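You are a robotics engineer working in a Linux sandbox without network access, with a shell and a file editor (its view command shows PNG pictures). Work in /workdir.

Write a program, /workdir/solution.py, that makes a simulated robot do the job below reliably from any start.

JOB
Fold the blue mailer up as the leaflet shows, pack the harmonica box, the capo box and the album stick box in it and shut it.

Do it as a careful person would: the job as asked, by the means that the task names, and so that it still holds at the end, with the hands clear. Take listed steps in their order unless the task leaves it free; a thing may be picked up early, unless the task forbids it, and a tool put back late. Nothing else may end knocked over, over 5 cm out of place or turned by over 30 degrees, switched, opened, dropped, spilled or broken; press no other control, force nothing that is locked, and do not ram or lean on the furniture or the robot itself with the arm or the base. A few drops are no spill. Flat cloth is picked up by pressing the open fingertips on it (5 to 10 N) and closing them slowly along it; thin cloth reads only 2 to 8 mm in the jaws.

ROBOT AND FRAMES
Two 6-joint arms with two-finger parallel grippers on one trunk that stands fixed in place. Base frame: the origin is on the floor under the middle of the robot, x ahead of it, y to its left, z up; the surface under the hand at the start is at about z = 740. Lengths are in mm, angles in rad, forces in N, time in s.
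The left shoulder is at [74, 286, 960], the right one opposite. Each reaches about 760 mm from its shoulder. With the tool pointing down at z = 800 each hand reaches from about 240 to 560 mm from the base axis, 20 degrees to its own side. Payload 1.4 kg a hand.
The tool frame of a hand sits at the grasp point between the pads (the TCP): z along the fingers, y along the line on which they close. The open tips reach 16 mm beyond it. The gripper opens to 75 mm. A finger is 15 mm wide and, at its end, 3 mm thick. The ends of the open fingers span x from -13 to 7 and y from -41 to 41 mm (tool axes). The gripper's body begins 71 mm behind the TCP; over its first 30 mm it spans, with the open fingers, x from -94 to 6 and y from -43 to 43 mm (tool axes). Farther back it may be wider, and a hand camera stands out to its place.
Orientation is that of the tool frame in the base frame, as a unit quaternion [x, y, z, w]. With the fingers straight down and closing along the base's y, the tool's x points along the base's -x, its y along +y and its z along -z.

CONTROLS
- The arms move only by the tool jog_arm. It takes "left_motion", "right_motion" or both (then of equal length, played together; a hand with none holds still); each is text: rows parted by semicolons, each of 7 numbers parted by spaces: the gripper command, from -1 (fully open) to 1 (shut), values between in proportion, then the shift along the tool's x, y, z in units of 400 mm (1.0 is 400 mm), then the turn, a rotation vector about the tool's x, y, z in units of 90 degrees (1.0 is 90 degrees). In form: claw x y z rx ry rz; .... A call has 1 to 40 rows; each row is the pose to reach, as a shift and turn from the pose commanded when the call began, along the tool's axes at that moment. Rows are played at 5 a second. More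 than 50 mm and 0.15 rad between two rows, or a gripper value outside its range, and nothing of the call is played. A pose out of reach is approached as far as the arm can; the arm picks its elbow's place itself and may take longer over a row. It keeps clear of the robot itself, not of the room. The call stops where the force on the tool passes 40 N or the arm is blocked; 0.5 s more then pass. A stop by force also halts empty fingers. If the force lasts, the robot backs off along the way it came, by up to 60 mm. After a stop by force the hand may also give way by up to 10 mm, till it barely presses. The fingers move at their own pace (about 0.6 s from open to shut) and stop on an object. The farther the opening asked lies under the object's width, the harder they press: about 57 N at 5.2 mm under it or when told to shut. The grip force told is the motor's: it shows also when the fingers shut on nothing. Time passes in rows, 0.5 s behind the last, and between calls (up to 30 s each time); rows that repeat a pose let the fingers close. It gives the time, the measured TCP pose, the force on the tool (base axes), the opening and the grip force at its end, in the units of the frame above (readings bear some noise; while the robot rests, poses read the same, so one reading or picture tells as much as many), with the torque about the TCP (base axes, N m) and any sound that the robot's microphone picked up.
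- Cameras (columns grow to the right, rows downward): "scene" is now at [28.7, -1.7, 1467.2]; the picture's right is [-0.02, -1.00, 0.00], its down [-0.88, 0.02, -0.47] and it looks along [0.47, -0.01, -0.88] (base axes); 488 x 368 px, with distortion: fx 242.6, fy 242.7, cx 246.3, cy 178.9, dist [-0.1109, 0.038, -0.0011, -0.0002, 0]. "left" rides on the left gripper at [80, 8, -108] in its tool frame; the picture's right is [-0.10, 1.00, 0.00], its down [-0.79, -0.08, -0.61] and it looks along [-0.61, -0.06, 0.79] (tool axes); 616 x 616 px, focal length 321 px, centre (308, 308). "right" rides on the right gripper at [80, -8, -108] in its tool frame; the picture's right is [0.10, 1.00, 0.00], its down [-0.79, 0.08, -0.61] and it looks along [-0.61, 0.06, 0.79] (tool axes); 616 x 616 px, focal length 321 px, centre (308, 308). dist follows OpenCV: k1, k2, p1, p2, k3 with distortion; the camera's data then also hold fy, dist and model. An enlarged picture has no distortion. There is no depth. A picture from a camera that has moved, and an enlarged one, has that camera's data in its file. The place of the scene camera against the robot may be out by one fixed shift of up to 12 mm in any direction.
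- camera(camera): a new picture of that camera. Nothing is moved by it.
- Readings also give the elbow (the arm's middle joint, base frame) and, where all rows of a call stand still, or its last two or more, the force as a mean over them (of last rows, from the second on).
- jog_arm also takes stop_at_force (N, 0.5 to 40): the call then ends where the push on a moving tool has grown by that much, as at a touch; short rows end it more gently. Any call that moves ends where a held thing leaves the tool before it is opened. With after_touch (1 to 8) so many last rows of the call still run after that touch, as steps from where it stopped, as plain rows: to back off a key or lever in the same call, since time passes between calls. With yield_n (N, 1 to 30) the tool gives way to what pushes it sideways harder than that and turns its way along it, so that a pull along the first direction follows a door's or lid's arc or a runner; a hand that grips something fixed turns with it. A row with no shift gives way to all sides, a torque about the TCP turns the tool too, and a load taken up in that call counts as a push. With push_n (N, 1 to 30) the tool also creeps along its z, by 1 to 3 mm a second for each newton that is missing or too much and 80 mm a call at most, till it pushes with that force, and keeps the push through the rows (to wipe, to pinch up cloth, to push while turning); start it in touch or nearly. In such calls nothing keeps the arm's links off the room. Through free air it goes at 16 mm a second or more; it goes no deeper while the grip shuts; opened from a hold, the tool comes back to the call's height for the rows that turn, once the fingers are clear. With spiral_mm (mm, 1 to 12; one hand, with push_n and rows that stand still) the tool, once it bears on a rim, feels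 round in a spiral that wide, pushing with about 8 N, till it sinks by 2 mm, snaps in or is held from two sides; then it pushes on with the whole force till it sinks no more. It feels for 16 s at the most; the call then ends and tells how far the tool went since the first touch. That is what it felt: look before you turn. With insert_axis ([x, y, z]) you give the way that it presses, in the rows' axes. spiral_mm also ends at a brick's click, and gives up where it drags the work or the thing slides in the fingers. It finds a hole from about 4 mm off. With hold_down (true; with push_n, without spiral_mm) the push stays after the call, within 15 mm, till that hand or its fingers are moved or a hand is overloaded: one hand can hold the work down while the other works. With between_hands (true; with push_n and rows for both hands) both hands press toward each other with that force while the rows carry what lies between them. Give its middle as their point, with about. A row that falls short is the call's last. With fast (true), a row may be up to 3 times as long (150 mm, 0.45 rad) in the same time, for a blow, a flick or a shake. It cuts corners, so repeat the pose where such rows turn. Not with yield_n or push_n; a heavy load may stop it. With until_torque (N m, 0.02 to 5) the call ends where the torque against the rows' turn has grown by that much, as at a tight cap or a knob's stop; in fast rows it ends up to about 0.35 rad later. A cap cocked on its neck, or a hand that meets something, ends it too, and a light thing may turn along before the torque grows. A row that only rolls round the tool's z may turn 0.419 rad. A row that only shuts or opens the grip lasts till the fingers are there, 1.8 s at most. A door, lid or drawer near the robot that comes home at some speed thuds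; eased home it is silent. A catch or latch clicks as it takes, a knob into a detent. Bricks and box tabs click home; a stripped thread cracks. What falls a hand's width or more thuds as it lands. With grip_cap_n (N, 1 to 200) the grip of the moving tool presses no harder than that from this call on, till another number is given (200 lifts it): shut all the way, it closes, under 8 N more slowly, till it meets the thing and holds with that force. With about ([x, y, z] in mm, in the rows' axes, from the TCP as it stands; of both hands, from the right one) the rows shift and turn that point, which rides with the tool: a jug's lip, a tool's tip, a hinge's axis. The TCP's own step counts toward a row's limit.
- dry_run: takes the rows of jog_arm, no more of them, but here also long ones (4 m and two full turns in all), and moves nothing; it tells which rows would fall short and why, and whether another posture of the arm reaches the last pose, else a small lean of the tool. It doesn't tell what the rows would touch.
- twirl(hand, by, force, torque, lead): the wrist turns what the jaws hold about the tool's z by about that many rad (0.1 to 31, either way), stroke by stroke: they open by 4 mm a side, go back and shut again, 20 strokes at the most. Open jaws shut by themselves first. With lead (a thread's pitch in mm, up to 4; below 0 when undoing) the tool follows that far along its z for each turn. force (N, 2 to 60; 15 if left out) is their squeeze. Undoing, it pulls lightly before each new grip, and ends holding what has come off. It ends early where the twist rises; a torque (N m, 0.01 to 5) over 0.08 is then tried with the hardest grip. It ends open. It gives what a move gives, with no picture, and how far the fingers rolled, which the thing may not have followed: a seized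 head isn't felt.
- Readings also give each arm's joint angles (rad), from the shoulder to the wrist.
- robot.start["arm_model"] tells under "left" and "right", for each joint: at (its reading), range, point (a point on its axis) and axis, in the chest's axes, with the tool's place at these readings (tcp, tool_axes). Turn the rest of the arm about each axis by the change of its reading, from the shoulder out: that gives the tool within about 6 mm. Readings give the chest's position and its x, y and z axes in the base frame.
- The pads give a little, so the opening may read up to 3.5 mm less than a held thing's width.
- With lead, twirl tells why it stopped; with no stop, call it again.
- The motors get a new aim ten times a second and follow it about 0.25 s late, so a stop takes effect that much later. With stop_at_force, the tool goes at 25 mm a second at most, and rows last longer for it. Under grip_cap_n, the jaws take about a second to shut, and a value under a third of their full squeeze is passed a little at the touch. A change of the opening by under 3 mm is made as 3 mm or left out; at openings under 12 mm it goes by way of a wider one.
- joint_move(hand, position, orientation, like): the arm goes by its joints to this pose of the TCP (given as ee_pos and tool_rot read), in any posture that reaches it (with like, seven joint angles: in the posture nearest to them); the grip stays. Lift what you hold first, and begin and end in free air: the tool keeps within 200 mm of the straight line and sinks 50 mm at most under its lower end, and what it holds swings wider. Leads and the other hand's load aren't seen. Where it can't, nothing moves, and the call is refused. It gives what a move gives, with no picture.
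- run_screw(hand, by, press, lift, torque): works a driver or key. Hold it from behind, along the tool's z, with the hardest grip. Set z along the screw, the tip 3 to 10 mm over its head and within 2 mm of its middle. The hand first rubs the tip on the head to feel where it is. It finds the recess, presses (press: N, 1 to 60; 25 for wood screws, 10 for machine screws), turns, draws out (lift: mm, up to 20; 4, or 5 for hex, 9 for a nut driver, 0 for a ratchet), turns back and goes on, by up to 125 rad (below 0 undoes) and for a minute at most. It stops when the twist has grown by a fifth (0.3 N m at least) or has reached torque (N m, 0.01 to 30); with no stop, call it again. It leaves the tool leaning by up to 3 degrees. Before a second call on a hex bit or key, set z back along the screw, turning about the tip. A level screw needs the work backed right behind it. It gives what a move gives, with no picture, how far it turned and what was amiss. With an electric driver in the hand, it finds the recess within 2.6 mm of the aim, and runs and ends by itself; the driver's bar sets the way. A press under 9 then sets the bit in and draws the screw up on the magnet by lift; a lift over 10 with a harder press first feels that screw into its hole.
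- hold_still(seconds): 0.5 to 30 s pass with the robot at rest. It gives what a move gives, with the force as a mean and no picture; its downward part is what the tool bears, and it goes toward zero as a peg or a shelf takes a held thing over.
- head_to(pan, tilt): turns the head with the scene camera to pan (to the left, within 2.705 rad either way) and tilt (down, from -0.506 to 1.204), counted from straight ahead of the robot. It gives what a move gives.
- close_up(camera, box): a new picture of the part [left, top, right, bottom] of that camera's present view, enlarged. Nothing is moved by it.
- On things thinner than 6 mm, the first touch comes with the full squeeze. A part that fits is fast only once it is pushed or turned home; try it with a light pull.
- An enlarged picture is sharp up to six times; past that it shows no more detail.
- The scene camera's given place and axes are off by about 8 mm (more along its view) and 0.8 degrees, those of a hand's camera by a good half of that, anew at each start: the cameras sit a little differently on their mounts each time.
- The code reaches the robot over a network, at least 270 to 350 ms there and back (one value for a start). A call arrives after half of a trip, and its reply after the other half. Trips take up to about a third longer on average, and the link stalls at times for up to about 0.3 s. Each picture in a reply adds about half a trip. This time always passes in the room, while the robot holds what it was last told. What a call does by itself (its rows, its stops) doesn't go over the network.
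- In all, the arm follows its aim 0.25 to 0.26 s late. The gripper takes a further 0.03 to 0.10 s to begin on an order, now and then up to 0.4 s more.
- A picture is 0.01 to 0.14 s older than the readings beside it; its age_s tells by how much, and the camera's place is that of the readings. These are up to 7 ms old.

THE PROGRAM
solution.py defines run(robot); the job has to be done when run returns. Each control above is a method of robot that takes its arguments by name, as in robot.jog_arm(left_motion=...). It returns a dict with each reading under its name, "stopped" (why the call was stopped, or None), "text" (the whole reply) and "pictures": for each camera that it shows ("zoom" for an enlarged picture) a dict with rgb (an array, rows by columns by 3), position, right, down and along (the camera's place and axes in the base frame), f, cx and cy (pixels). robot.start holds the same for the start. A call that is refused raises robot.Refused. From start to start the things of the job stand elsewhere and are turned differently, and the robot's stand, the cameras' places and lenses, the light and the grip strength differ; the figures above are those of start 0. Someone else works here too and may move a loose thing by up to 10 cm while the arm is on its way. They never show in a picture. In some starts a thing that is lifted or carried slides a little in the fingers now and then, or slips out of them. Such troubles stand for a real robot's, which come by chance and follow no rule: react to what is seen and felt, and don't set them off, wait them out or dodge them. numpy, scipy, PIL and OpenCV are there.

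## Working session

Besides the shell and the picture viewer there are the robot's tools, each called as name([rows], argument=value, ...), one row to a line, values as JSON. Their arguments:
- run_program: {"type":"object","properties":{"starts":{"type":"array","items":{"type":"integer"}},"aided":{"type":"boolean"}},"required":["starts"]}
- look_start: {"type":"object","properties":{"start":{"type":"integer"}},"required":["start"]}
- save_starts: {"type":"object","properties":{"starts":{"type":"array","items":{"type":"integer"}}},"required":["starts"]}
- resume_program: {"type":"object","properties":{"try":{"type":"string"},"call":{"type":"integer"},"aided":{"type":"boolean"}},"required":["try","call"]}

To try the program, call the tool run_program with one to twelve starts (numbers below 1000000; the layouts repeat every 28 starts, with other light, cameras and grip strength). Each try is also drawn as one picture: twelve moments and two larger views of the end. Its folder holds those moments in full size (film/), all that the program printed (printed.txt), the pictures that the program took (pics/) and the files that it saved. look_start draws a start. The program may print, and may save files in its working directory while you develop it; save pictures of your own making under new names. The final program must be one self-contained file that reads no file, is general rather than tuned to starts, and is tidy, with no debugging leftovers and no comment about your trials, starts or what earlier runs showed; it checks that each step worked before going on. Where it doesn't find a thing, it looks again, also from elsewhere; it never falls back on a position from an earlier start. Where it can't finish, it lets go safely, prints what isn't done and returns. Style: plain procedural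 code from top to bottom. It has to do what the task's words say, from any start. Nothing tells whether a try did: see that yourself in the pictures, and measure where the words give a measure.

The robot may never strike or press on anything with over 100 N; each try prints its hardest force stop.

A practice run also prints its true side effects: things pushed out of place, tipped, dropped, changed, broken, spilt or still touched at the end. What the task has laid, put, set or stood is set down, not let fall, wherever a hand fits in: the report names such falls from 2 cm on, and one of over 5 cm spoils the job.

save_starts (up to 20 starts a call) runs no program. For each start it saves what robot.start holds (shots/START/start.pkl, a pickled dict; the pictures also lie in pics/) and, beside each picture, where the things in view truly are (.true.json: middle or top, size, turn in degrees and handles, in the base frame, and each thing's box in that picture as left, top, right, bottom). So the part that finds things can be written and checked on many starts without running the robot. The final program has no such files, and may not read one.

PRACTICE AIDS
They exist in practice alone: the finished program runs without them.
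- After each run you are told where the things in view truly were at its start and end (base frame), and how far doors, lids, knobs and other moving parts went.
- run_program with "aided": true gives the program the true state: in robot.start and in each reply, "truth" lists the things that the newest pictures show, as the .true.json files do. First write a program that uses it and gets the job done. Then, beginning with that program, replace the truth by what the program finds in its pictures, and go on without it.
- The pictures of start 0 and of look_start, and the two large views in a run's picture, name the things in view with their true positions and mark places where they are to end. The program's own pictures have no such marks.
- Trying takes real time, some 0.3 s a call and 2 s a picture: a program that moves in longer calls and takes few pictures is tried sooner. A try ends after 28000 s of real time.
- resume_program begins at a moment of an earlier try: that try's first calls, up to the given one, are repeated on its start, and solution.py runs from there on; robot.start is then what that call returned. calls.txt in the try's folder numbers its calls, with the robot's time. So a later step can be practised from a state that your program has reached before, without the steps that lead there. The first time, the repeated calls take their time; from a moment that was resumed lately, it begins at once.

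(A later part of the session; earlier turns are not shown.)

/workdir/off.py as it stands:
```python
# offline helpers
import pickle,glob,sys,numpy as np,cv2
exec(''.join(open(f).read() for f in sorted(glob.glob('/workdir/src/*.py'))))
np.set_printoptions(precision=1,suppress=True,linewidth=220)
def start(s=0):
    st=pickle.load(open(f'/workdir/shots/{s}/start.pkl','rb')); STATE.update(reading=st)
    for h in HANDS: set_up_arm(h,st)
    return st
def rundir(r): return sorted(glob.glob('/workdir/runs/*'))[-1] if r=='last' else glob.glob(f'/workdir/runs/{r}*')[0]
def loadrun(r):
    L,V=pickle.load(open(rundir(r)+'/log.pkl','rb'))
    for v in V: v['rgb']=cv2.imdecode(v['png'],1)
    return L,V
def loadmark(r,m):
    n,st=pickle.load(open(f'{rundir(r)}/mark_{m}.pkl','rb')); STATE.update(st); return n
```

run_program(starts=[1,3,5,7,10,12,13,14,19,23,25,26], aided=true)

```text
start 1: the program ran to its end; ended at 110 s after 43 calls; force stops 0; side effects: none; picture: runs/052_start1/film.png
truly, at the start (base frame, mm): blue mailer middle [390.0, 196.0, 741.0], turned -122.0 degrees; harmonica box middle [478.0, -192.0, 756.0], turned -101.0 degrees; blue mailer inside top [394.0, 193.0, 743.0], turned -122.0 degrees; capo box middle [408.0, -178.0, 756.0], turned -101.0 degrees; album stick box middle [337.0, -164.0, 756.0], turned -101.0 degrees; blue mailer right outer wall middle [315.0, 77.0, 741.0], turned to -0.0 degrees (shut 90.0, open 0.0); blue mailer right front ear middle [243.0, 139.0, 741.0], turned to -0.0 degrees (shut 90.0, open 0.0); blue mailer right wall top middle [294.0, 44.0, 741.0], turned to 0.0 degrees (shut 90.0, open 0.0); blue mailer front wall middle [310.0, 247.0, 741.0], turned to 0.0 degrees (shut 90.0, open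 0.0); blue mailer right inner wall middle [273.0, 10.0, 741.0], turned to 0.0 degrees (shut 90.0, open 0.0); blue mailer right back ear middle [402.0, 38.0, 741.0], turned to 0.0 degrees (shut 90.0, open 0.0); blue mailer back wall middle [471.0, 144.0, 741.0], turned to -0.0 degrees (shut 90.0, open 0.0); order board middle [408.0, -178.0, 744.0], turned -101.0 degrees; blue mailer right lid wing middle [486.0, -6.0, 741.0], turned to 0.0 degrees (shut 90.0, open 0.0); blue mailer left front ear middle [378.0, 353.0, 741.0], turned to -0.0 degrees (shut 90.0, open 0.0); blue mailer left outer wall middle [465.0, 314.0, 741.0], turned to -0.0 degrees (shut 90.0, open 0.0)
truly, at the end (base frame, mm): blue mailer middle [390.0, 196.0, 741.0], turned -122.0 degrees; harmonica box middle [478.0, -192.0, 756.0], turned -101.0 degrees; blue mailer inside top [394.0, 193.0, 743.0], turned -122.0 degrees; capo box middle [408.0, -178.0, 756.0], turned -101.0 degrees; album stick box middle [337.0, -164.0, 756.0], turned -101.0 degrees; blue mailer left front ear middle [378.0, 353.0, 741.0], turned to -0.0 degrees (shut 90.0, open 0.0); blue mailer front wall middle [310.0, 247.0, 741.0], turned to 0.0 degrees (shut 90.0, open 0.0); blue mailer left wall top middle [486.0, 348.0, 741.0], turned to 0.0 degrees (shut 90.0, open 0.0); blue mailer left inner wall middle [507.0, 381.0, 741.0], turned to 0.0 degrees (shut 90.0, open 0.0); blue mailer left outer wall middle [465.0, 314.0, 741.0], turned to -0.0 degrees (shut 90.0, open 0.0); purple mini plug middle [542.0, 707.0, 754.0], turned 90.0 degrees; order board middle [408.0, -178.0, 744.0], turned -101.0 degrees; red mini plug middle [542.0, 739.0, 754.0], turned 90.0 degrees; blue mailer left back ear middle [537.0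, 252.0, 741.0], turned to 0.0 degrees (shut 90.0, open 0.0); blue mailer right front ear middle [243.0, 139.0, 741.0], turned to -0.0 degrees (shut 90.0, open 0.0); green mini plug middle [542.0, 771.0, 754.0], turned 90.0 degrees
truly, parts that move: blue mailer right outer wall turns from 90 (shut) to 0 (open) degrees: -0 at the start, -0 to -0 on the way, -0 at the end; blue mailer right front ear turns from 90 (shut) to 0 (open) degrees: -0 at the start, -0 to -0 on the way, -0 at the end; blue mailer right wall top turns from 90 (shut) to 0 (open) degrees: 0 at the start, 0 to 0 on the way, 0 at the end; blue mailer front wall turns from 90 (shut) to 0 (open) degrees: 0 at the start, 0 to 0 on the way, 0 at the end; blue mailer right inner wall turns from 90 (shut) to 0 (open) degrees: 0 at the start, 0 to 0 on the way, 0 at the end; blue mailer right back ear turns from 90 (shut) to 0 (open) degrees: 0 at the start, 0 to 0 on the way, 0 at the end; blue mailer back wall turns from 90 (shut) to 0 (open) degrees: -0 at the start, -0 to -0 on the way, -0 at the end; blue mailer right lid wing turns from 90 (shut) to 0 (open) degrees: 0 at the start, 0 to 0 on the way, 0 at the end

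start 3: the program ran to its end; ended at 107 s after 43 calls; force stops 0; side effects: none; picture: runs/052_start3/film.png
truly, at the start (base frame, mm): blue mailer middle [303.0, 217.0, 741.0], turned -84.0 degrees; harmonica box middle [395.0, -142.0, 756.0], turned -33.0 degrees; blue mailer inside top [307.0, 218.0, 743.0], turned -84.0 degrees; capo box middle [356.0, -202.0, 756.0], turned -33.0 degrees; album stick box middle [317.0, -262.0, 756.0], turned -33.0 degrees; order board middle [356.0, -202.0, 744.0], turned -33.0 degrees; blue mailer right inner wall middle [328.0, 0.0, 741.0], turned to 0.0 degrees (shut 90.0, open 0.0); blue mailer right wall top middle [324.0, 39.0, 741.0], turned to 0.0 degrees (shut 90.0, open 0.0); blue mailer front wall middle [209.0, 207.0, 741.0], turned to 0.0 degrees (shut 90.0, open 0.0); blue mailer right outer wall middle [319.0, 78.0, 741.0], turned to -0.0 degrees (shut 90.0, open 0.0); blue mailer right front ear middle [224.0, 81.0, 741.0], turned to -0.0 degrees (shut 90.0, open 0.0); blue mailer back wall middle [398.0, 228.0, 741.0], turned to -0.0 degrees (shut 90.0, open 0.0); blue mailer right back ear middle [411.0, 102.0, 741.0], turned to 0.0 degrees (shut 90.0, open 0.0); blue mailer left outer wall middle [287.0, 357.0, 741.0], turned to -0.0 degrees (shut 90.0, open 0.0); blue mailer left front ear middle [195.0, 332.0, 741.0], turned to -0.0 degrees (shut 90.0, open 0.0); blue mailer left back ear middle [383.0, 354.0, 741.0], turned to 0.0 degrees (shut 90.0, open 0.0)
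truly, at the end (base frame, mm): blue mailer middle [303.0, 217.0, 741.0], turned -84.0 degrees; harmonica box middle [395.0, -142.0, 756.0], turned -33.0 degrees; blue mailer inside top [307.0, 218.0, 743.0], turned -84.0 degrees; capo box middle [356.0, -202.0, 756.0], turned -33.0 degrees; album stick box middle [317.0, -262.0, 756.0], turned -33.0 degrees; blue mailer left inner wall middle [279.0, 435.0, 741.0], turned to 0.0 degrees (shut 90.0, open 0.0); blue mailer left wall top middle [283.0, 396.0, 741.0], turned to 0.0 degrees (shut 90.0, open 0.0); blue mailer left outer wall middle [287.0, 357.0, 741.0], turned to -0.0 degrees (shut 90.0, open 0.0); blue mailer left back ear middle [383.0, 354.0, 741.0], turned to 0.0 degrees (shut 90.0, open 0.0); blue mailer left front ear middle [195.0, 332.0, 741.0], turned to -0.0 degrees (shut 90.0, open 0.0); blue mailer left lid wing middle [478.0, 357.0, 741.0], turned to 0.0 degrees (shut 90.0, open 0.0); purple mini plug middle [442.0, 707.0, 754.0], turned 90.0 degrees; blue mailer back wall middle [398.0, 228.0, 741.0], turned to -0.0 degrees (shut 90.0, open 0.0); blue mailer front wall middle [209.0, 207.0, 741.0], turned to 0.0 degrees (shut 90.0, open 0.0); order board middle [356.0, -202.0, 744.0], turned -33.0 degrees; blue mailer lid middle [492.0, 239.0, 741.0], turned to -0.0 degrees (shut 90.0, open 0.0)
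truly, parts that move: blue mailer right inner wall turns from 90 (shut) to 0 (open) degrees: 0 at the start, 0 to 0 on the way, 0 at the end; blue mailer right wall top turns from 90 (shut) to 0 (open) degrees: 0 at the start, 0 to 0 on the way, 0 at the end; blue mailer front wall turns from 90 (shut) to 0 (open) degrees: 0 at the start, 0 to 0 on the way, 0 at the end; blue mailer right outer wall turns from 90 (shut) to 0 (open) degrees: -0 at the start, -0 to -0 on the way, -0 at the end; blue mailer right front ear turns from 90 (shut) to 0 (open) degrees: -0 at the start, -0 to -0 on the way, -0 at the end; blue mailer back wall turns from 90 (shut) to 0 (open) degrees: -0 at the start, -0 to -0 on the way, -0 at the end; blue mailer right back ear turns from 90 (shut) to 0 (open) degrees: 0 at the start, 0 to 0 on the way, 0 at the end; blue mailer left outer wall turns from 90 (shut) to 0 (open) degrees: -0 at the start, -0 to -0 on the way, -0 at the end

start 5: the program ran to its end; ended at 109 s after 43 calls; force stops 0; side effects: none; picture: runs/052_start5/film.png
truly, at the start (base frame, mm): blue mailer middle [313.0, 104.0, 741.0], turned -122.0 degrees; harmonica box middle [246.0, -402.0, 756.0], turned 124.0 degrees; blue mailer inside top [316.0, 102.0, 743.0], turned -122.0 degrees; capo box middle [306.0, -362.0, 756.0], turned 124.0 degrees; album stick box middle [366.0, -322.0, 756.0], turned 124.0 degrees; blue mailer right outer wall middle [239.0, -15.0, 741.0], turned to -0.0 degrees (shut 90.0, open 0.0); order board middle [306.0, -362.0, 744.0], turned 124.0 degrees; blue mailer right wall top middle [218.0, -49.0, 741.0], turned to 0.0 degrees (shut 90.0, open 0.0); blue mailer right back ear middle [326.0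, -53.0, 741.0], turned to 0.0 degrees (shut 90.0, open 0.0); blue mailer right front ear middle [166.0, 46.0, 741.0], turned to -0.0 degrees (shut 90.0, open 0.0); blue mailer right inner wall middle [197.0, -83.0, 741.0], turned to 0.0 degrees (shut 90.0, open 0.0); blue mailer back wall middle [394.0, 53.0, 741.0], turned to -0.0 degrees (shut 90.0, open 0.0); blue mailer front wall middle [232.0, 154.0, 741.0], turned to 0.0 degrees (shut 90.0, open 0.0); blue mailer right lid wing middle [411.0, -97.0, 741.0], turned to 0.0 degrees (shut 90.0, open 0.0); blue mailer lid middle [474.0, 4.0, 741.0], turned to -0.0 degrees (shut 90.0, open 0.0); blue mailer left back ear middle [459.0, 162.0, 741.0], turned to 0.0 degrees (shut 90.0, open 0.0)
truly, at the end (base frame, mm): blue mailer middle [313.0, 104.0, 741.0], turned -122.0 degrees; harmonica box middle [246.0, -402.0, 756.0], turned 124.0 degrees; blue mailer inside top [316.0, 102.0, 743.0], turned -122.0 degrees; capo box middle [306.0, -362.0, 756.0], turned 124.0 degrees; album stick box middle [366.0, -322.0, 756.0], turned 124.0 degrees; order board middle [306.0, -362.0, 744.0], turned 124.0 degrees; purple mini plug middle [442.0, 557.0, 754.0], turned 90.0 degrees; red mini plug middle [442.0, 589.0, 754.0], turned 90.0 degrees; blue mailer left front ear middle [299.0, 261.0, 741.0], turned to -0.0 degrees (shut 90.0, open 0.0); blue mailer left inner wall middle [428.0, 290.0, 741.0], turned to 0.0 degrees (shut 90.0, open 0.0); blue mailer left wall top middle [408.0, 257.0, 741.0], turned to 0.0 degrees (shut 90.0, open 0.0); blue mailer left outer wall middle [387.0, 223.0, 741.0], turned to -0.0 degrees (shut 90.0, open 0.0); purple mini lead middle [595.0, 557.0, 751.0]; red mini lead middle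 [595.0, 589.0, 751.0]; left lead board middle [595.0, 605.0, 744.0], turned -90.0 degrees; red kids t-shirt middle [652.0, -468.0, 784.0], its own corners (two of the hem, then the upper outer ends) [[646.0, -408.0, 750.0], [660.0, -469.0, 746.0], [549.0, -511.0, 745.0], [734.0, -421.0, 745.0]], the middle of its top edge [622.0, -513.0, 749.0], 16% lying open
truly, parts that move: blue mailer right outer wall turns from 90 (shut) to 0 (open) degrees: -0 at the start, -0 to -0 on the way, -0 at the end; blue mailer right wall top turns from 90 (shut) to 0 (open) degrees: 0 at the start, 0 to 0 on the way, 0 at the end; blue mailer right back ear turns from 90 (shut) to 0 (open) degrees: 0 at the start, 0 to 0 on the way, 0 at the end; blue mailer right front ear turns from 90 (shut) to 0 (open) degrees: -0 at the start, -0 to -0 on the way, -0 at the end; blue mailer right inner wall turns from 90 (shut) to 0 (open) degrees: 0 at the start, 0 to 0 on the way, 0 at the end; blue mailer back wall turns from 90 (shut) to 0 (open) degrees: -0 at the start, -0 to -0 on the way, -0 at the end; blue mailer front wall turns from 90 (shut) to 0 (open) degrees: 0 at the start, 0 to 0 on the way, 0 at the end; blue mailer right lid wing turns from 90 (shut) to 0 (open) degrees: 0 at the start, 0 to 0 on the way, 0 at the end

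start 7: the program ran to its end; ended at 295 s after 117 calls; force stops 0; side effects: none; picture: runs/052_start7/film.png
truly, at the start (base frame, mm): blue mailer middle [446.0, 190.0, 741.0], turned -74.0 degrees; harmonica box middle [520.0, -323.0, 756.0], turned -154.0 degrees; blue mailer inside top [449.0, 191.0, 743.0], turned -74.0 degrees; capo box middle [489.0, -258.0, 756.0], turned -154.0 degrees; album stick box middle [458.0, -193.0, 756.0], turned -154.0 degrees; blue mailer right front ear middle [389.0, 43.0, 741.0], turned to -0.0 degrees (shut 90.0, open 0.0); blue mailer front wall middle [354.0, 164.0, 741.0], turned to 0.0 degrees (shut 90.0, open 0.0); blue mailer right outer wall middle [483.0, 55.0, 741.0], turned to -0.0 degrees (shut 90.0, open 0.0); blue mailer right wall top middle [494.0, 17.0, 741.0], turned to 0.0 degrees (shut 90.0, open 0.0); order board middle [489.0, -258.0, 744.0], turned -154.0 degrees; blue mailer right inner wall middle [504.0, -21.0, 741.0], turned to 0.0 degrees (shut 90.0, open 0.0); blue mailer left front ear middle [321.0, 287.0, 741.0], turned to -0.0 degrees (shut 90.0, open 0.0); blue mailer right back ear middle [570.0, 93.0, 741.0], turned to 0.0 degrees (shut 90.0, open 0.0); blue mailer back wall middle [538.0, 216.0, 741.0], turned to -0.0 degrees (shut 90.0, open 0.0); blue mailer left outer wall middle [408.0, 325.0, 741.0], turned to -0.0 degrees (shut 90.0, open 0.0); blue mailer left wall top middle [397.0, 363.0, 741.0], turned to 0.0 degrees (shut 90.0, open 0.0)
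truly, at the end (base frame, mm): blue mailer middle [446.0, 190.0, 741.0], turned -74.0 degrees; harmonica box middle [520.0, -323.0, 756.0], turned -154.0 degrees; blue mailer inside top [449.0, 191.0, 743.0], turned -74.0 degrees; capo box middle [489.0, -258.0, 756.0], turned -154.0 degrees; album stick box middle [458.0, -193.0, 756.0], turned -154.0 degrees; blue mailer left inner wall middle [387.0, 401.0, 741.0], turned to 0.0 degrees (shut 90.0, open 0.0); blue mailer left wall top middle [397.0, 363.0, 741.0], turned to 0.0 degrees (shut 90.0, open 0.0); blue mailer left outer wall middle [408.0, 325.0, 741.0], turned to -0.0 degrees (shut 90.0, open 0.0); blue mailer left front ear middle [321.0, 287.0, 741.0], turned to -0.0 degrees (shut 90.0, open 0.0); blue mailer left back ear middle [502.0, 337.0, 741.0], turned to 0.0 degrees (shut 90.0, open 0.0); order board middle [489.0, -258.0, 744.0], turned -154.0 degrees; purple mini plug middle [592.0, 657.0, 754.0], turned 90.0 degrees; blue mailer front wall middle [354.0, 164.0, 741.0], turned to 0.0 degrees (shut 90.0, open 0.0); blue mailer left lid wing middle [596.0, 356.0, 741.0], turned to 0.0 degrees (shut 90.0, open 0.0); red mini plug middle [592.0, 689.0, 754.0], turned 90.0 degrees
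truly, parts that move: blue mailer right front ear turns from 90 (shut) to 0 (open) degrees: -0 at the start, -0 to -0 on the way, -0 at the end; blue mailer front wall turns from 90 (shut) to 0 (open) degrees: 0 at the start, 0 to 0 on the way, 0 at the end; blue mailer right outer wall turns from 90 (shut) to 0 (open) degrees: -0 at the start, -0 to -0 on the way, -0 at the end; blue mailer right wall top turns from 90 (shut) to 0 (open) degrees: 0 at the start, 0 to 0 on the way, 0 at the end; blue mailer right inner wall turns from 90 (shut) to 0 (open) degrees: 0 at the start, 0 to 0 on the way, 0 at the end; blue mailer left front ear turns from 90 (shut) to 0 (open) degrees: -0 at the start, -0 to -0 on the way, -0 at the end; blue mailer right back ear turns from 90 (shut) to 0 (open) degrees: 0 at the start, 0 to 0 on the way, 0 at the end; blue mailer back wall turns from 90 (shut) to 0 (open) degrees: -0 at the start, -0 to -0 on the way, -0 at the end
Traceback (most recent call last):
  File "solution.py", line 987, in run
    experiment()
    ~~~~~~~~~~^^
  File "solution.py", line 1039, in experiment
    survey(); say(STATE['mailer'],[(t['centre'],t['yaw']) for n,t in DBG['truth'].items() if n=='blue mailer']); true_mailer()
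    ~~~~~~^^
  File "solution.py", line 652, in survey
    raise Trouble("the flat mailer was not found")
<run_path>.Trouble: the flat mailer was not found

start 10: the program ran to its end; ended at 157 s after 63 calls; force stops 0; side effects: none; picture: runs/052_start10/film.png
truly, at the start (base frame, mm): blue mailer middle [314.0, 137.0, 741.0], turned -107.0 degrees; harmonica box middle [407.0, -192.0, 756.0], turned -64.0 degrees; blue mailer inside top [318.0, 136.0, 743.0], turned -107.0 degrees; capo box middle [343.0, -224.0, 756.0], turned -64.0 degrees; album stick box middle [278.0, -256.0, 756.0], turned -64.0 degrees; blue mailer back wall middle [406.0, 109.0, 741.0], turned to -0.0 degrees (shut 90.0, open 0.0); blue mailer right outer wall middle [273.0, 3.0, 741.0], turned to -0.0 degrees (shut 90.0, open 0.0); blue mailer right back ear middle [367.0, -11.0, 741.0], turned to 0.0 degrees (shut 90.0, open 0.0); blue mailer front wall middle [223.0, 165.0, 741.0], turned to 0.0 degrees (shut 90.0, open 0.0); blue mailer right wall top middle [261.0, -35.0, 741.0], turned to 0.0 degrees (shut 90.0, open 0.0); blue mailer right front ear middle [187.0, 44.0, 741.0], turned to -0.0 degrees (shut 90.0, open 0.0); blue mailer right inner wall middle [250.0, -72.0, 741.0], turned to 0.0 degrees (shut 90.0, open 0.0); blue mailer lid middle [495.0, 81.0, 741.0], turned to -0.0 degrees (shut 90.0, open 0.0); blue mailer right lid wing middle [460.0, -33.0, 741.0], turned to 0.0 degrees (shut 90.0, open 0.0); blue mailer left back ear middle [442.0, 230.0, 741.0], turned to 0.0 degrees (shut 90.0, open 0.0); blue mailer left outer wall middle [356.0, 271.0, 741.0], turned to -0.0 degrees (shut 90.0, open 0.0)
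truly, at the end (base frame, mm): blue mailer middle [314.0, 137.0, 741.0], turned -107.0 degrees; harmonica box middle [407.0, -192.0, 756.0], turned -64.0 degrees; blue mailer inside top [318.0, 136.0, 743.0], turned -107.0 degrees; capo box middle [343.0, -224.0, 756.0], turned -64.0 degrees; album stick box middle [278.0, -256.0, 756.0], turned -64.0 degrees; blue mailer left inner wall middle [379.0, 347.0, 741.0], turned to 0.0 degrees (shut 90.0, open 0.0); blue mailer left wall top middle [367.0, 309.0, 741.0], turned to 0.0 degrees (shut 90.0, open 0.0); purple mini plug middle [442.0, 657.0, 754.0], turned 90.0 degrees; blue mailer left front ear middle [262.0, 286.0, 741.0], turned to -0.0 degrees (shut 90.0, open 0.0); red mini plug middle [442.0, 689.0, 754.0], turned 90.0 degrees; blue mailer left outer wall middle [356.0, 271.0, 741.0], turned to -0.0 degrees (shut 90.0, open 0.0); green mini plug middle [442.0, 721.0, 754.0], turned 90.0 degrees; order board middle [343.0, -224.0, 744.0], turned -64.0 degrees; blue mailer left back ear middle [442.0, 230.0, 741.0], turned to 0.0 degrees (shut 90.0, open 0.0); blue mailer front wall middle [223.0, 165.0, 741.0], turned to 0.0 degrees (shut 90.0, open 0.0); purple mini lead middle [595.0, 657.0, 751.0]
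truly, parts that move: blue mailer back wall turns from 90 (shut) to 0 (open) degrees: -0 at the start, -0 to -0 on the way, -0 at the end; blue mailer right outer wall turns from 90 (shut) to 0 (open) degrees: -0 at the start, -0 to -0 on the way, -0 at the end; blue mailer right back ear turns from 90 (shut) to 0 (open) degrees: 0 at the start, 0 to 0 on the way, 0 at the end; blue mailer front wall turns from 90 (shut) to 0 (open) degrees: 0 at the start, 0 to 0 on the way, 0 at the end; blue mailer right wall top turns from 90 (shut) to 0 (open) degrees: 0 at the start, 0 to 0 on the way, 0 at the end; blue mailer right front ear turns from 90 (shut) to 0 (open) degrees: -0 at the start, -0 to -0 on the way, -0 at the end; blue mailer right inner wall turns from 90 (shut) to 0 (open) degrees: 0 at the start, 0 to 0 on the way, 0 at the end; blue mailer lid turns from 90 (shut) to 0 (open) degrees: -0 at the start, -0 to -0 on the way, -0 at the end

start 12: the program ran to its end; ended at 104 s after 43 calls; force stops 0; side effects: none; picture: runs/052_start12/film.png
truly, at the start (base frame, mm): blue mailer middle [332.0, 58.0, 741.0], turned -111.0 degrees; harmonica box middle [237.0, -261.0, 756.0], turned 61.0 degrees; blue mailer inside top [335.0, 56.0, 743.0], turned -111.0 degrees; capo box middle [300.0, -296.0, 756.0], turned 61.0 degrees; album stick box middle [363.0, -331.0, 756.0], turned 61.0 degrees; blue mailer front wall middle [243.0, 92.0, 741.0], turned to 0.0 degrees (shut 90.0, open 0.0); blue mailer right front ear middle [199.0, -27.0, 741.0], turned to -0.0 degrees (shut 90.0, open 0.0); blue mailer right outer wall middle [282.0, -73.0, 741.0], turned to -0.0 degrees (shut 90.0, open 0.0); blue mailer right wall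 top middle [268.0, -110.0, 741.0], turned to 0.0 degrees (shut 90.0, open 0.0); blue mailer back wall middle [421.0, 24.0, 741.0], turned to -0.0 degrees (shut 90.0, open 0.0); order board middle [300.0, -296.0, 744.0], turned 61.0 degrees; blue mailer right back ear middle [375.0, -94.0, 741.0], turned to 0.0 degrees (shut 90.0, open 0.0); blue mailer right inner wall middle [254.0, -147.0, 741.0], turned to 0.0 degrees (shut 90.0, open 0.0); blue mailer left front ear middle [289.0, 209.0, 741.0], turned to -0.0 degrees (shut 90.0, open 0.0); blue mailer left outer wall middle [381.0, 189.0, 741.0], turned to -0.0 degrees (shut 90.0, open 0.0); blue mailer left back ear middle [465.0, 142.0, 741.0], turned to 0.0 degrees (shut 90.0, open 0.0)
truly, at the end (base frame, mm): blue mailer middle [332.0, 58.0, 741.0], turned -111.0 degrees; harmonica box middle [237.0, -261.0, 756.0], turned 61.0 degrees; blue mailer inside top [335.0, 56.0, 743.0], turned -111.0 degrees; capo box middle [300.0, -296.0, 756.0], turned 61.0 degrees; album stick box middle [363.0, -331.0, 756.0], turned 61.0 degrees; purple mini plug middle [442.0, 557.0, 754.0], turned 90.0 degrees; red mini plug middle [442.0, 589.0, 754.0], turned 90.0 degrees; order board middle [300.0, -296.0, 744.0], turned 61.0 degrees; green mini plug middle [442.0, 621.0, 754.0], turned 90.0 degrees; blue mailer left inner wall middle [410.0, 262.0, 741.0], turned to 0.0 degrees (shut 90.0, open 0.0); blue mailer left front ear middle [289.0, 209.0, 741.0], turned to -0.0 degrees (shut 90.0, open 0.0); blue mailer left wall top middle [396.0, 226.0, 741.0], turned to 0.0 degrees (shut 90.0, open 0.0); purple mini lead middle [595.0, 557.0, 751.0]; red mini lead middle [595.0, 589.0, 751.0]; blue mailer left outer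 wall middle [381.0, 189.0, 741.0], turned to -0.0 degrees (shut 90.0, open 0.0); left lead board middle [595.0, 605.0, 744.0], turned -90.0 degrees
truly, parts that move: blue mailer front wall turns from 90 (shut) to 0 (open) degrees: 0 at the start, 0 to 0 on the way, 0 at the end; blue mailer right front ear turns from 90 (shut) to 0 (open) degrees: -0 at the start, -0 to -0 on the way, -0 at the end; blue mailer right outer wall turns from 90 (shut) to 0 (open) degrees: -0 at the start, -0 to -0 on the way, -0 at the end; blue mailer right wall top turns from 90 (shut) to 0 (open) degrees: 0 at the start, 0 to 0 on the way, 0 at the end; blue mailer back wall turns from 90 (shut) to 0 (open) degrees: -0 at the start, -0 to -0 on the way, -0 at the end; blue mailer right back ear turns from 90 (shut) to 0 (open) degrees: 0 at the start, 0 to 0 on the way, 0 at the end; blue mailer right inner wall turns from 90 (shut) to 0 (open) degrees: 0 at the start, 0 to 0 on the way, 0 at the end; blue mailer left front ear turns from 90 (shut) to 0 (open) degrees: -0 at the start, -0 to -0 on the way, -0 at the end

start 13: the program ran to its end; ended at 110 s after 43 calls; force stops 0; side effects: none; picture: runs/052_start13/film.png
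truly, at the start (base frame, mm): blue mailer middle [314.0, 256.0, 741.0], turned -85.0 degrees; harmonica box middle [358.0, -136.0, 756.0], turned -68.0 degrees; blue mailer inside top [318.0, 256.0, 743.0], turned -85.0 degrees; capo box middle [292.0, -163.0, 756.0], turned -68.0 degrees; album stick box middle [225.0, -190.0, 756.0], turned -68.0 degrees; blue mailer right outer wall middle [325.0, 116.0, 741.0], turned to -0.0 degrees (shut 90.0, open 0.0); blue mailer right back ear middle [418.0, 138.0, 741.0], turned to 0.0 degrees (shut 90.0, open 0.0); blue mailer back wall middle [409.0, 264.0, 741.0], turned to -0.0 degrees (shut 90.0, open 0.0); blue mailer right wall top middle [329.0, 77.0, 741.0], turned to 0.0 degrees (shut 90.0, open 0.0); blue mailer right front ear middle [230.0, 122.0, 741.0], turned to -0.0 degrees (shut 90.0, open 0.0); blue mailer front wall middle [219.0, 248.0, 741.0], turned to 0.0 degrees (shut 90.0, open 0.0); blue mailer right inner wall middle [332.0, 38.0, 741.0], turned to 0.0 degrees (shut 90.0, open 0.0); blue mailer right lid wing middle [512.0, 153.0, 741.0], turned to 0.0 degrees (shut 90.0, open 0.0); order board middle [292.0, -163.0, 744.0], turned -68.0 degrees; blue mailer lid middle [503.0, 272.0, 741.0], turned to -0.0 degrees (shut 90.0, open 0.0); blue mailer left back ear middle [397.0, 390.0, 741.0], turned to 0.0 degrees (shut 90.0, open 0.0)
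truly, at the end (base frame, mm): blue mailer middle [314.0, 256.0, 741.0], turned -85.0 degrees; harmonica box middle [358.0, -136.0, 756.0], turned -68.0 degrees; blue mailer inside top [318.0, 256.0, 743.0], turned -85.0 degrees; capo box middle [292.0, -163.0, 756.0], turned -68.0 degrees; album stick box middle [225.0, -190.0, 756.0], turned -68.0 degrees; blue mailer left inner wall middle [295.0, 474.0, 741.0], turned to 0.0 degrees (shut 90.0, open 0.0); blue mailer left wall top middle [299.0, 435.0, 741.0], turned to 0.0 degrees (shut 90.0, open 0.0); blue mailer left outer wall middle [302.0, 395.0, 741.0], turned to -0.0 degrees (shut 90.0, open 0.0); blue mailer left front ear middle [209.0, 374.0, 741.0], turned to -0.0 degrees (shut 90.0, open 0.0); blue mailer left back ear middle [397.0, 390.0, 741.0], turned to 0.0 degrees (shut 90.0, open 0.0); blue mailer left lid wing middle [492.0, 391.0, 741.0], turned to 0.0 degrees (shut 90.0, open 0.0); blue mailer front wall middle [219.0, 248.0, 741.0], turned to 0.0 degrees (shut 90.0, open 0.0); purple mini plug middle [442.0, 707.0, 754.0], turned 90.0 degrees; blue mailer back wall middle [409.0, 264.0, 741.0], turned to -0.0 degrees (shut 90.0, open 0.0); red mini plug middle [442.0, 739.0, 754.0], turned 90.0 degrees; blue mailer lid middle [503.0, 272.0, 741.0], turned to -0.0 degrees (shut 90.0, open 0.0)
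truly, parts that move: blue mailer right outer wall turns from 90 (shut) to 0 (open) degrees: -0 at the start, -0 to -0 on the way, -0 at the end; blue mailer right back ear turns from 90 (shut) to 0 (open) degrees: 0 at the start, 0 to 0 on the way, 0 at the end; blue mailer back wall turns from 90 (shut) to 0 (open) degrees: -0 at the start, -0 to -0 on the way, -0 at the end; blue mailer right wall top turns from 90 (shut) to 0 (open) degrees: 0 at the start, 0 to 0 on the way, 0 at the end; blue mailer right front ear turns from 90 (shut) to 0 (open) degrees: -0 at the start, -0 to -0 on the way, -0 at the end; blue mailer front wall turns from 90 (shut) to 0 (open) degrees: 0 at the start, 0 to 0 on the way, 0 at the end; blue mailer right inner wall turns from 90 (shut) to 0 (open) degrees: 0 at the start, 0 to 0 on the way, 0 at the end; blue mailer right lid wing turns from 90 (shut) to 0 (open) degrees: 0 at the start, 0 to 0 on the way, 0 at the end

start 14: the program ran to its end; ended at 110 s after 43 calls; force stops 0; side effects: none; picture: runs/052_start14/film.png
truly, at the start (base frame, mm): blue mailer middle [299.0, 196.0, 741.0], turned -73.0 degrees; harmonica box middle [314.0, -205.0, 756.0], turned -18.0 degrees; blue mailer inside top [303.0, 197.0, 743.0], turned -73.0 degrees; capo box middle [291.0, -274.0, 756.0], turned -18.0 degrees; album stick box middle [269.0, -342.0, 756.0], turned -18.0 degrees; blue mailer right front ear middle [247.0, 47.0, 741.0], turned to -0.0 degrees (shut 90.0, open 0.0); blue mailer right outer wall middle [341.0, 62.0, 741.0], turned to -0.0 degrees (shut 90.0, open 0.0); order board middle [291.0, -274.0, 744.0], turned -18.0 degrees; blue mailer right wall top middle [353.0, 24.0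, 741.0], turned to 0.0 degrees (shut 90.0, open 0.0); blue mailer front wall middle [208.0, 167.0, 741.0], turned to 0.0 degrees (shut 90.0, open 0.0); blue mailer right inner wall middle [364.0, -13.0, 741.0], turned to 0.0 degrees (shut 90.0, open 0.0); blue mailer right back ear middle [426.0, 104.0, 741.0], turned to 0.0 degrees (shut 90.0, open 0.0); blue mailer back wall middle [390.0, 225.0, 741.0], turned to -0.0 degrees (shut 90.0, open 0.0); blue mailer left front ear middle [171.0, 288.0, 741.0], turned to -0.0 degrees (shut 90.0, open 0.0); blue mailer right lid wing middle [515.0, 139.0, 741.0], turned to 0.0 degrees (shut 90.0, open 0.0); blue mailer left outer wall middle [257.0, 330.0, 741.0], turned to -0.0 degrees (shut 90.0, open 0.0)
truly, at the end (base frame, mm): blue mailer middle [299.0, 196.0, 741.0], turned -73.0 degrees; harmonica box middle [314.0, -205.0, 756.0], turned -18.0 degrees; blue mailer inside top [303.0, 197.0, 743.0], turned -73.0 degrees; capo box middle [291.0, -274.0, 756.0], turned -18.0 degrees; album stick box middle [269.0, -342.0, 756.0], turned -18.0 degrees; blue mailer left inner wall middle [233.0, 405.0, 741.0], turned to 0.0 degrees (shut 90.0, open 0.0); blue mailer left wall top middle [245.0, 368.0, 741.0], turned to 0.0 degrees (shut 90.0, open 0.0); blue mailer left back ear middle [351.0, 345.0, 741.0], turned to 0.0 degrees (shut 90.0, open 0.0); blue mailer left outer wall middle [257.0, 330.0, 741.0], turned to -0.0 degrees (shut 90.0, open 0.0); blue mailer left lid wing middle [444.0, 367.0, 741.0], turned to 0.0 degrees (shut 90.0, open 0.0); order board middle [291.0, -274.0, 744.0], turned -18.0 degrees; purple mini plug middle [442.0, 657.0, 754.0], turned 90.0 degrees; blue mailer left front ear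 middle [171.0, 288.0, 741.0], turned to -0.0 degrees (shut 90.0, open 0.0); red mini plug middle [442.0, 689.0, 754.0], turned 90.0 degrees; green mini plug middle [442.0, 721.0, 754.0], turned 90.0 degrees; blue mailer back wall middle [390.0, 225.0, 741.0], turned to -0.0 degrees (shut 90.0, open 0.0)
truly, parts that move: blue mailer right front ear turns from 90 (shut) to 0 (open) degrees: -0 at the start, -0 to -0 on the way, -0 at the end; blue mailer right outer wall turns from 90 (shut) to 0 (open) degrees: -0 at the start, -0 to -0 on the way, -0 at the end; blue mailer right wall top turns from 90 (shut) to 0 (open) degrees: 0 at the start, 0 to 0 on the way, 0 at the end; blue mailer front wall turns from 90 (shut) to 0 (open) degrees: 0 at the start, 0 to 0 on the way, 0 at the end; blue mailer right inner wall turns from 90 (shut) to 0 (open) degrees: 0 at the start, 0 to 0 on the way, 0 at the end; blue mailer right back ear turns from 90 (shut) to 0 (open) degrees: 0 at the start, 0 to 0 on the way, 0 at the end; blue mailer back wall turns from 90 (shut) to 0 (open) degrees: -0 at the start, -0 to -0 on the way, -0 at the end; blue mailer left front ear turns from 90 (shut) to 0 (open) degrees: -0 at the start, -0 to -0 on the way, -0 at the end

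start 19: the program ran to its end; ended at 105 s after 43 calls; force stops 0; side effects: none; picture: runs/052_start19/film.png
truly, at the start (base frame, mm): blue mailer middle [298.0, 203.0, 741.0], turned -125.0 degrees; harmonica box middle [332.0, -293.0, 756.0], turned -180.0 degrees; blue mailer inside top [301.0, 200.0, 743.0], turned -125.0 degrees; capo box middle [332.0, -221.0, 756.0], turned -180.0 degrees; album stick box middle [331.0, -149.0, 756.0], turned -180.0 degrees; blue mailer back wall middle [377.0, 148.0, 741.0], turned to -0.0 degrees (shut 90.0, open 0.0); order board middle [332.0, -221.0, 744.0], turned -180.0 degrees; blue mailer lid middle [453.0, 94.0, 741.0], turned to -0.0 degrees (shut 90.0, open 0.0); blue mailer left back ear middle [448.0, 252.0, 741.0], turned to 0.0 degrees (shut 90.0, open 0.0); blue mailer right back ear middle [303.0, 45.0, 741.0], turned to 0.0 degrees (shut 90.0, open 0.0); blue mailer right lid wing middle [385.0, -4.0, 741.0], turned to 0.0 degrees (shut 90.0, open 0.0); blue mailer left outer wall middle [378.0, 317.0, 741.0], turned to -0.0 degrees (shut 90.0, open 0.0); blue mailer right outer wall middle [218.0, 88.0, 741.0], turned to -0.0 degrees (shut 90.0, open 0.0); blue mailer left lid wing middle [522.0, 192.0, 741.0], turned to 0.0 degrees (shut 90.0, open 0.0); blue mailer front wall middle [220.0, 257.0, 741.0], turned to 0.0 degrees (shut 90.0, open 0.0); blue mailer left wall top middle [401.0, 350.0, 741.0], turned to 0.0 degrees (shut 90.0, open 0.0)
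truly, at the end (base frame, mm): blue mailer middle [298.0, 203.0, 741.0], turned -125.0 degrees; harmonica box middle [332.0, -293.0, 756.0], turned -180.0 degrees; blue mailer inside top [301.0, 200.0, 743.0], turned -125.0 degrees; capo box middle [332.0, -221.0, 756.0], turned -180.0 degrees; album stick box middle [331.0, -149.0, 756.0], turned -180.0 degrees; blue mailer left front ear middle [294.0, 360.0, 741.0], turned to -0.0 degrees (shut 90.0, open 0.0); blue mailer left inner wall middle [424.0, 382.0, 741.0], turned to 0.0 degrees (shut 90.0, open 0.0); blue mailer left wall top middle [401.0, 350.0, 741.0], turned to 0.0 degrees (shut 90.0, open 0.0); blue mailer left outer wall middle [378.0, 317.0, 741.0], turned to -0.0 degrees (shut 90.0, open 0.0); purple mini plug middle [442.0, 657.0, 754.0], turned 90.0 degrees; red mini plug middle [442.0, 689.0, 754.0], turned 90.0 degrees; blue mailer front wall middle [220.0, 257.0, 741.0], turned to 0.0 degrees (shut 90.0, open 0.0); green mini plug middle [442.0, 721.0, 754.0], turned 90.0 degrees; order board middle [332.0, -221.0, 744.0], turned -180.0 degrees; blue mailer left back ear middle [448.0, 252.0, 741.0], turned to 0.0 degrees (shut 90.0, open 0.0); purple mini lead middle [595.0, 657.0, 751.0]
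truly, parts that move: blue mailer back wall turns from 90 (shut) to 0 (open) degrees: -0 at the start, -0 to -0 on the way, -0 at the end; blue mailer lid turns from 90 (shut) to 0 (open) degrees: -0 at the start, -0 to -0 on the way, -0 at the end; blue mailer left back ear turns from 90 (shut) to 0 (open) degrees: 0 at the start, 0 to 0 on the way, 0 at the end; blue mailer right back ear turns from 90 (shut) to 0 (open) degrees: 0 at the start, 0 to 0 on the way, 0 at the end; blue mailer right lid wing turns from 90 (shut) to 0 (open) degrees: 0 at the start, 0 to 0 on the way, 0 at the end; blue mailer left outer wall turns from 90 (shut) to 0 (open) degrees: -0 at the start, -0 to -0 on the way, -0 at the end; blue mailer right outer wall turns from 90 (shut) to 0 (open) degrees: -0 at the start, -0 to -0 on the way, -0 at the end; blue mailer left lid wing turns from 90 (shut) to 0 (open) degrees: 0 at the start, 0 to 0 on the way, 0 at the end

start 23: the program ran to its end; ended at 105 s after 43 calls; force stops 0; side effects: none; picture: runs/052_start23/film.png
truly, at the start (base frame, mm): blue mailer middle [458.0, 145.0, 741.0], turned -61.0 degrees; harmonica box middle [341.0, -339.0, 756.0], turned 160.0 degrees; blue mailer inside top [462.0, 147.0, 743.0], turned -61.0 degrees; capo box middle [366.0, -271.0, 756.0], turned 160.0 degrees; album stick box middle [390.0, -203.0, 756.0], turned 160.0 degrees; blue mailer front wall middle [375.0, 98.0, 741.0], turned to 0.0 degrees (shut 90.0, open 0.0); blue mailer left front ear middle [315.0, 209.0, 741.0], turned to -0.0 degrees (shut 90.0, open 0.0); blue mailer right front ear middle [438.0, -12.0, 741.0], turned to -0.0 degrees (shut 90.0, open 0.0); blue mailer left outer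 wall middle [390.0, 267.0, 741.0], turned to -0.0 degrees (shut 90.0, open 0.0); blue mailer left wall top middle [371.0, 302.0, 741.0], turned to 0.0 degrees (shut 90.0, open 0.0); blue mailer right outer wall middle [527.0, 22.0, 741.0], turned to -0.0 degrees (shut 90.0, open 0.0); order board middle [366.0, -271.0, 744.0], turned 160.0 degrees; blue mailer back wall middle [542.0, 191.0, 741.0], turned to -0.0 degrees (shut 90.0, open 0.0); blue mailer left inner wall middle [352.0, 336.0, 741.0], turned to 0.0 degrees (shut 90.0, open 0.0); blue mailer right wall top middle [546.0, -13.0, 741.0], turned to 0.0 degrees (shut 90.0, open 0.0); blue mailer left back ear middle [479.0, 301.0, 741.0], turned to 0.0 degrees (shut 90.0, open 0.0)
truly, at the end (base frame, mm): blue mailer middle [458.0, 145.0, 741.0], turned -61.0 degrees; harmonica box middle [341.0, -339.0, 756.0], turned 160.0 degrees; blue mailer inside top [462.0, 147.0, 743.0], turned -61.0 degrees; capo box middle [366.0, -271.0, 756.0], turned 160.0 degrees; album stick box middle [390.0, -203.0, 756.0], turned 160.0 degrees; blue mailer left inner wall middle [352.0, 336.0, 741.0], turned to 0.0 degrees (shut 90.0, open 0.0); blue mailer left wall top middle [371.0, 302.0, 741.0], turned to 0.0 degrees (shut 90.0, open 0.0); order board middle [366.0, -271.0, 744.0], turned 160.0 degrees; blue mailer left outer wall middle [390.0, 267.0, 741.0], turned to -0.0 degrees (shut 90.0, open 0.0); blue mailer left back ear middle [479.0, 301.0, 741.0], turned to 0.0 degrees (shut 90.0, open 0.0); blue mailer left front ear middle [315.0, 209.0, 741.0], turned to -0.0 degrees (shut 90.0, open 0.0); purple mini plug middle [542.0, 657.0, 754.0], turned 90.0 degrees; blue mailer left lid wing middle [566.0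, 341.0, 741.0], turned to 0.0 degrees (shut 90.0, open 0.0); red mini plug middle [542.0, 689.0, 754.0], turned 90.0 degrees; green mini plug middle [542.0, 721.0, 754.0], turned 90.0 degrees
truly, parts that move: blue mailer front wall turns from 90 (shut) to 0 (open) degrees: 0 at the start, 0 to 0 on the way, 0 at the end; blue mailer left front ear turns from 90 (shut) to 0 (open) degrees: -0 at the start, -0 to -0 on the way, -0 at the end; blue mailer right front ear turns from 90 (shut) to 0 (open) degrees: -0 at the start, -0 to -0 on the way, -0 at the end; blue mailer left outer wall turns from 90 (shut) to 0 (open) degrees: -0 at the start, -0 to -0 on the way, -0 at the end; blue mailer left wall top turns from 90 (shut) to 0 (open) degrees: 0 at the start, 0 to 0 on the way, 0 at the end; blue mailer right outer wall turns from 90 (shut) to 0 (open) degrees: -0 at the start, -0 to -0 on the way, -0 at the end; blue mailer back wall turns from 90 (shut) to 0 (open) degrees: -0 at the start, -0 to -0 on the way, -0 at the end; blue mailer left inner wall turns from 90 (shut) to 0 (open) degrees: 0 at the start, 0 to 0 on the way, 0 at the end

start 25: the program ran to its end; ended at 115 s after 43 calls; force stops 0; side effects: none; picture: runs/052_start25/film.png
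truly, at the start (base frame, mm): blue mailer middle [311.0, 284.0, 741.0], turned -73.0 degrees; harmonica box middle [272.0, -109.0, 756.0], turned 64.0 degrees; blue mailer inside top [315.0, 285.0, 743.0], turned -73.0 degrees; capo box middle [336.0, -141.0, 756.0], turned 64.0 degrees; album stick box middle [401.0, -172.0, 756.0], turned 64.0 degrees; order board middle [336.0, -141.0, 744.0], turned 64.0 degrees; blue mailer right inner wall middle [374.0, 74.0, 741.0], turned to 0.0 degrees (shut 90.0, open 0.0); blue mailer right front ear middle [257.0, 136.0, 741.0], turned to -0.0 degrees (shut 90.0, open 0.0); blue mailer right outer wall middle [351.0, 150.0, 741.0], turned to -0.0 degrees (shut 90.0, open 0.0); blue mailer front wall middle [220.0, 257.0, 741.0], turned to 0.0 degrees (shut 90.0, open 0.0); blue mailer right wall top middle [363.0, 112.0, 741.0], turned to 0.0 degrees (shut 90.0, open 0.0); blue mailer right back ear middle [438.0, 190.0, 741.0], turned to 0.0 degrees (shut 90.0, open 0.0); blue mailer back wall middle [403.0, 311.0, 741.0], turned to -0.0 degrees (shut 90.0, open 0.0); blue mailer left front ear middle [185.0, 378.0, 741.0], turned to -0.0 degrees (shut 90.0, open 0.0); blue mailer left outer wall middle [271.0, 418.0, 741.0], turned to -0.0 degrees (shut 90.0, open 0.0); blue mailer right lid wing middle [527.0, 224.0, 741.0], turned to 0.0 degrees (shut 90.0, open 0.0)
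truly, at the end (base frame, mm): blue mailer middle [311.0, 284.0, 741.0], turned -73.0 degrees; harmonica box middle [272.0, -109.0, 756.0], turned 64.0 degrees; blue mailer inside top [315.0, 285.0, 743.0], turned -73.0 degrees; capo box middle [336.0, -141.0, 756.0], turned 64.0 degrees; album stick box middle [401.0, -172.0, 756.0], turned 64.0 degrees; blue mailer left inner wall middle [248.0, 494.0, 741.0], turned to 0.0 degrees (shut 90.0, open 0.0); blue mailer left wall top middle [259.0, 456.0, 741.0], turned to 0.0 degrees (shut 90.0, open 0.0); blue mailer left outer wall middle [271.0, 418.0, 741.0], turned to -0.0 degrees (shut 90.0, open 0.0); blue mailer left back ear middle [365.0, 432.0, 741.0], turned to 0.0 degrees (shut 90.0, open 0.0); blue mailer left front ear middle [185.0, 378.0, 741.0], turned to -0.0 degrees (shut 90.0, open 0.0); blue mailer left lid wing middle [458.0, 453.0, 741.0], turned to 0.0 degrees (shut 90.0, open 0.0); blue mailer back wall middle [403.0, 311.0, 741.0], turned to -0.0 degrees (shut 90.0, open 0.0); blue mailer front wall middle [220.0, 257.0, 741.0], turned to 0.0 degrees (shut 90.0, open 0.0); blue mailer lid middle [493.0, 338.0, 741.0], turned to -0.0 degrees (shut 90.0, open 0.0); blue mailer tuck flap middle [579.0, 364.0, 741.0], turned to -0.0 degrees (shut 90.0, open 0.0); order board middle [336.0, -141.0, 744.0], turned 64.0 degrees
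truly, parts that move: blue mailer right inner wall turns from 90 (shut) to 0 (open) degrees: 0 at the start, 0 to 0 on the way, 0 at the end; blue mailer right front ear turns from 90 (shut) to 0 (open) degrees: -0 at the start, -0 to -0 on the way, -0 at the end; blue mailer right outer wall turns from 90 (shut) to 0 (open) degrees: -0 at the start, -0 to -0 on the way, -0 at the end; blue mailer front wall turns from 90 (shut) to 0 (open) degrees: 0 at the start, 0 to 0 on the way, 0 at the end; blue mailer right wall top turns from 90 (shut) to 0 (open) degrees: 0 at the start, 0 to 0 on the way, 0 at the end; blue mailer right back ear turns from 90 (shut) to 0 (open) degrees: 0 at the start, 0 to 0 on the way, 0 at the end; blue mailer back wall turns from 90 (shut) to 0 (open) degrees: -0 at the start, -0 to -0 on the way, -0 at the end; blue mailer left front ear turns from 90 (shut) to 0 (open) degrees: -0 at the start, -0 to -0 on the way, -0 at the end

start 26: the program ran to its end; ended at 106 s after 43 calls; force stops 0; side effects: none; picture: runs/052_start26/film.png
truly, at the start (base frame, mm): blue mailer middle [412.0, 243.0, 741.0], turned -86.0 degrees; harmonica box middle [352.0, -112.0, 756.0], turned 94.0 degrees; blue mailer inside top [416.0, 243.0, 743.0], turned -86.0 degrees; capo box middle [424.0, -107.0, 756.0], turned 94.0 degrees; album stick box middle [496.0, -103.0, 756.0], turned 94.0 degrees; blue mailer front wall middle [317.0, 236.0, 741.0], turned to 0.0 degrees (shut 90.0, open 0.0); blue mailer right front ear middle [327.0, 110.0, 741.0], turned to -0.0 degrees (shut 90.0, open 0.0); blue mailer right outer wall middle [422.0, 103.0, 741.0], turned to -0.0 degrees (shut 90.0, open 0.0); blue mailer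 left front ear middle [308.0, 362.0, 741.0], turned to -0.0 degrees (shut 90.0, open 0.0); blue mailer right wall top middle [425.0, 64.0, 741.0], turned to 0.0 degrees (shut 90.0, open 0.0); blue mailer back wall middle [507.0, 250.0, 741.0], turned to -0.0 degrees (shut 90.0, open 0.0); blue mailer left outer wall middle [401.0, 383.0, 741.0], turned to -0.0 degrees (shut 90.0, open 0.0); blue mailer right back ear middle [515.0, 124.0, 741.0], turned to 0.0 degrees (shut 90.0, open 0.0); blue mailer right inner wall middle [428.0, 24.0, 741.0], turned to 0.0 degrees (shut 90.0, open 0.0); blue mailer left wall top middle [398.0, 422.0, 741.0], turned to 0.0 degrees (shut 90.0, open 0.0); blue mailer left back ear middle [496.0, 376.0, 741.0], turned to 0.0 degrees (shut 90.0, open 0.0)
truly, at the end (base frame, mm): blue mailer middle [412.0, 243.0, 741.0], turned -86.0 degrees; harmonica box middle [352.0, -112.0, 756.0], turned 94.0 degrees; blue mailer inside top [416.0, 243.0, 743.0], turned -86.0 degrees; capo box middle [424.0, -107.0, 756.0], turned 94.0 degrees; album stick box middle [496.0, -103.0, 756.0], turned 94.0 degrees; blue mailer left inner wall middle [395.0, 461.0, 741.0], turned to 0.0 degrees (shut 90.0, open 0.0); blue mailer left front ear middle [308.0, 362.0, 741.0], turned to -0.0 degrees (shut 90.0, open 0.0); blue mailer left wall top middle [398.0, 422.0, 741.0], turned to 0.0 degrees (shut 90.0, open 0.0); blue mailer left outer wall middle [401.0, 383.0, 741.0], turned to -0.0 degrees (shut 90.0, open 0.0); blue mailer left back ear middle [496.0, 376.0, 741.0], turned to 0.0 degrees (shut 90.0, open 0.0); blue mailer front wall middle [317.0, 236.0, 741.0], turned to 0.0 degrees (shut 90.0, open 0.0); blue mailer back wall middle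 [507.0, 250.0, 741.0], turned to -0.0 degrees (shut 90.0, open 0.0); blue mailer left lid wing middle [591.0, 376.0, 741.0], turned to 0.0 degrees (shut 90.0, open 0.0); purple mini plug middle [542.0, 757.0, 754.0], turned 90.0 degrees
truly, parts that move: blue mailer front wall turns from 90 (shut) to 0 (open) degrees: 0 at the start, 0 to 0 on the way, 0 at the end; blue mailer right front ear turns from 90 (shut) to 0 (open) degrees: -0 at the start, -0 to -0 on the way, -0 at the end; blue mailer right outer wall turns from 90 (shut) to 0 (open) degrees: -0 at the start, -0 to -0 on the way, -0 at the end; blue mailer left front ear turns from 90 (shut) to 0 (open) degrees: -0 at the start, -0 to -0 on the way, -0 at the end; blue mailer right wall top turns from 90 (shut) to 0 (open) degrees: 0 at the start, 0 to 0 on the way, 0 at the end; blue mailer back wall turns from 90 (shut) to 0 (open) degrees: -0 at the start, -0 to -0 on the way, -0 at the end; blue mailer left outer wall turns from 90 (shut) to 0 (open) degrees: -0 at the start, -0 to -0 on the way, -0 at the end; blue mailer right back ear turns from 90 (shut) to 0 (open) degrees: 0 at the start, 0 to 0 on the way, 0 at the end
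```

```bash
cd /workdir; for s in 7 10 13; do echo == $s; cut -c1-170 runs/052_start$s/out.txt | grep -v '^ \|Traceback' | head -14; done; cat > tmp/cal.py <<'E'
import sys; sys.path.insert(0,'/workdir')
from off import *
for s in (7,10):
    L,V=loadrun(f'052_start{s}')
    ims=[cv2.resize((255*(v['rgb']/255.)**.7).astype('uint8'),(220,220),interpolation=cv2.INTER_AREA) for v in V if 'hand' in v][:14]
    ims+= [ims[0]*0]*(14-len(ims))
    yield_=np.vstack([np.hstack(ims[:7]),np.hstack(ims[7:])])
    out=yield_ if s==7 else np.vstack([out,yield_])
cv2.imwrite('/workdir/tmp/m.png',out[...,::-1])
E
python3 tmp/cal.py
```

```text
== 7
[21] right True [ -2.8   9.7  21.2  10.9  16.6 -10.4] [ 7.4 11.9 -3.3] [ 1.6 30.2 19.5  8.8 11.4 11.9]
[39] left False [  4.   -9.6  -5.7 -65.2 -20.5 -41.4] [-12.8  11.5   1.8] [ 5.8 20.1 15.5 10.5 12.4 10.8]
[59] right True [-2.8 13.4  3.8 20.2 17.3 -9.8] [ 5.9  9.9 -2.1] [ 2.6 28.8 17.7 11.9 10.4 11.4]
[77] left False [  3.5  -5.5  -6.5 -67.  -21.3 -41.9] [-13.   11.4   2.8] [ 4.8 20.8 13.8 10.9 10.8 11.5]
[97] right True [ -3.9  12.3  -1.1  25.   19.8 -13.8] [ 5.2 11.2 -3.5] [ 2.4 29.3 17.4 11.6 10.3 11.3]
[115] left False [  4.   -4.2  -8.1 -65.9 -21.1 -41.8] [-13.4  11.5   2.9] [ 5.  20.3 12.5 10.1 11.  11.4]
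<run_path>.Trouble: the flat mailer was not found

== 10
[21] right False [ -8.6   4.8 -11.4  40.9   4.1  16.7] [ -3.4 -16.8  -7.2] [ 3.6 24.5 12.8 14.2 14.7  8.8]
[41] right True [-6.8  6.4 -9.4 36.   3.1 18.8] [ -3.  -18.3  -5.3] [ 3.4 23.8 12.3 11.9 12.5  9.3]
[59] left True [  7.2   1.3  20.6 -51.8 -14.4  23.7] [ -6.8 -11.    4.6] [ 6.4 19.7 14.8 11.6  9.8  9.9]
[61] [ 312.  120. -108.] [([314.0, 137.0, 741.0], -107.0)]
[63] MARK cal
== 13
[21] right True [-11.8   2.2  11.1 -21.2  32.4  -8.1] [-17.   17.   -3.2] [ 5.9 24.7 10.8  7.7 13.6 10.2]
[39] left True [ 15.3   1.9   4.9 -23.1 -25.  -20.2] [-0.5 16.6  1.2] [ 6.2 18.  12.  11.7 17.  12.4]
[41] [316. 264. -87.] [([314.0, 256.0, 741.0], -85.0)]
[43] MARK cal
```

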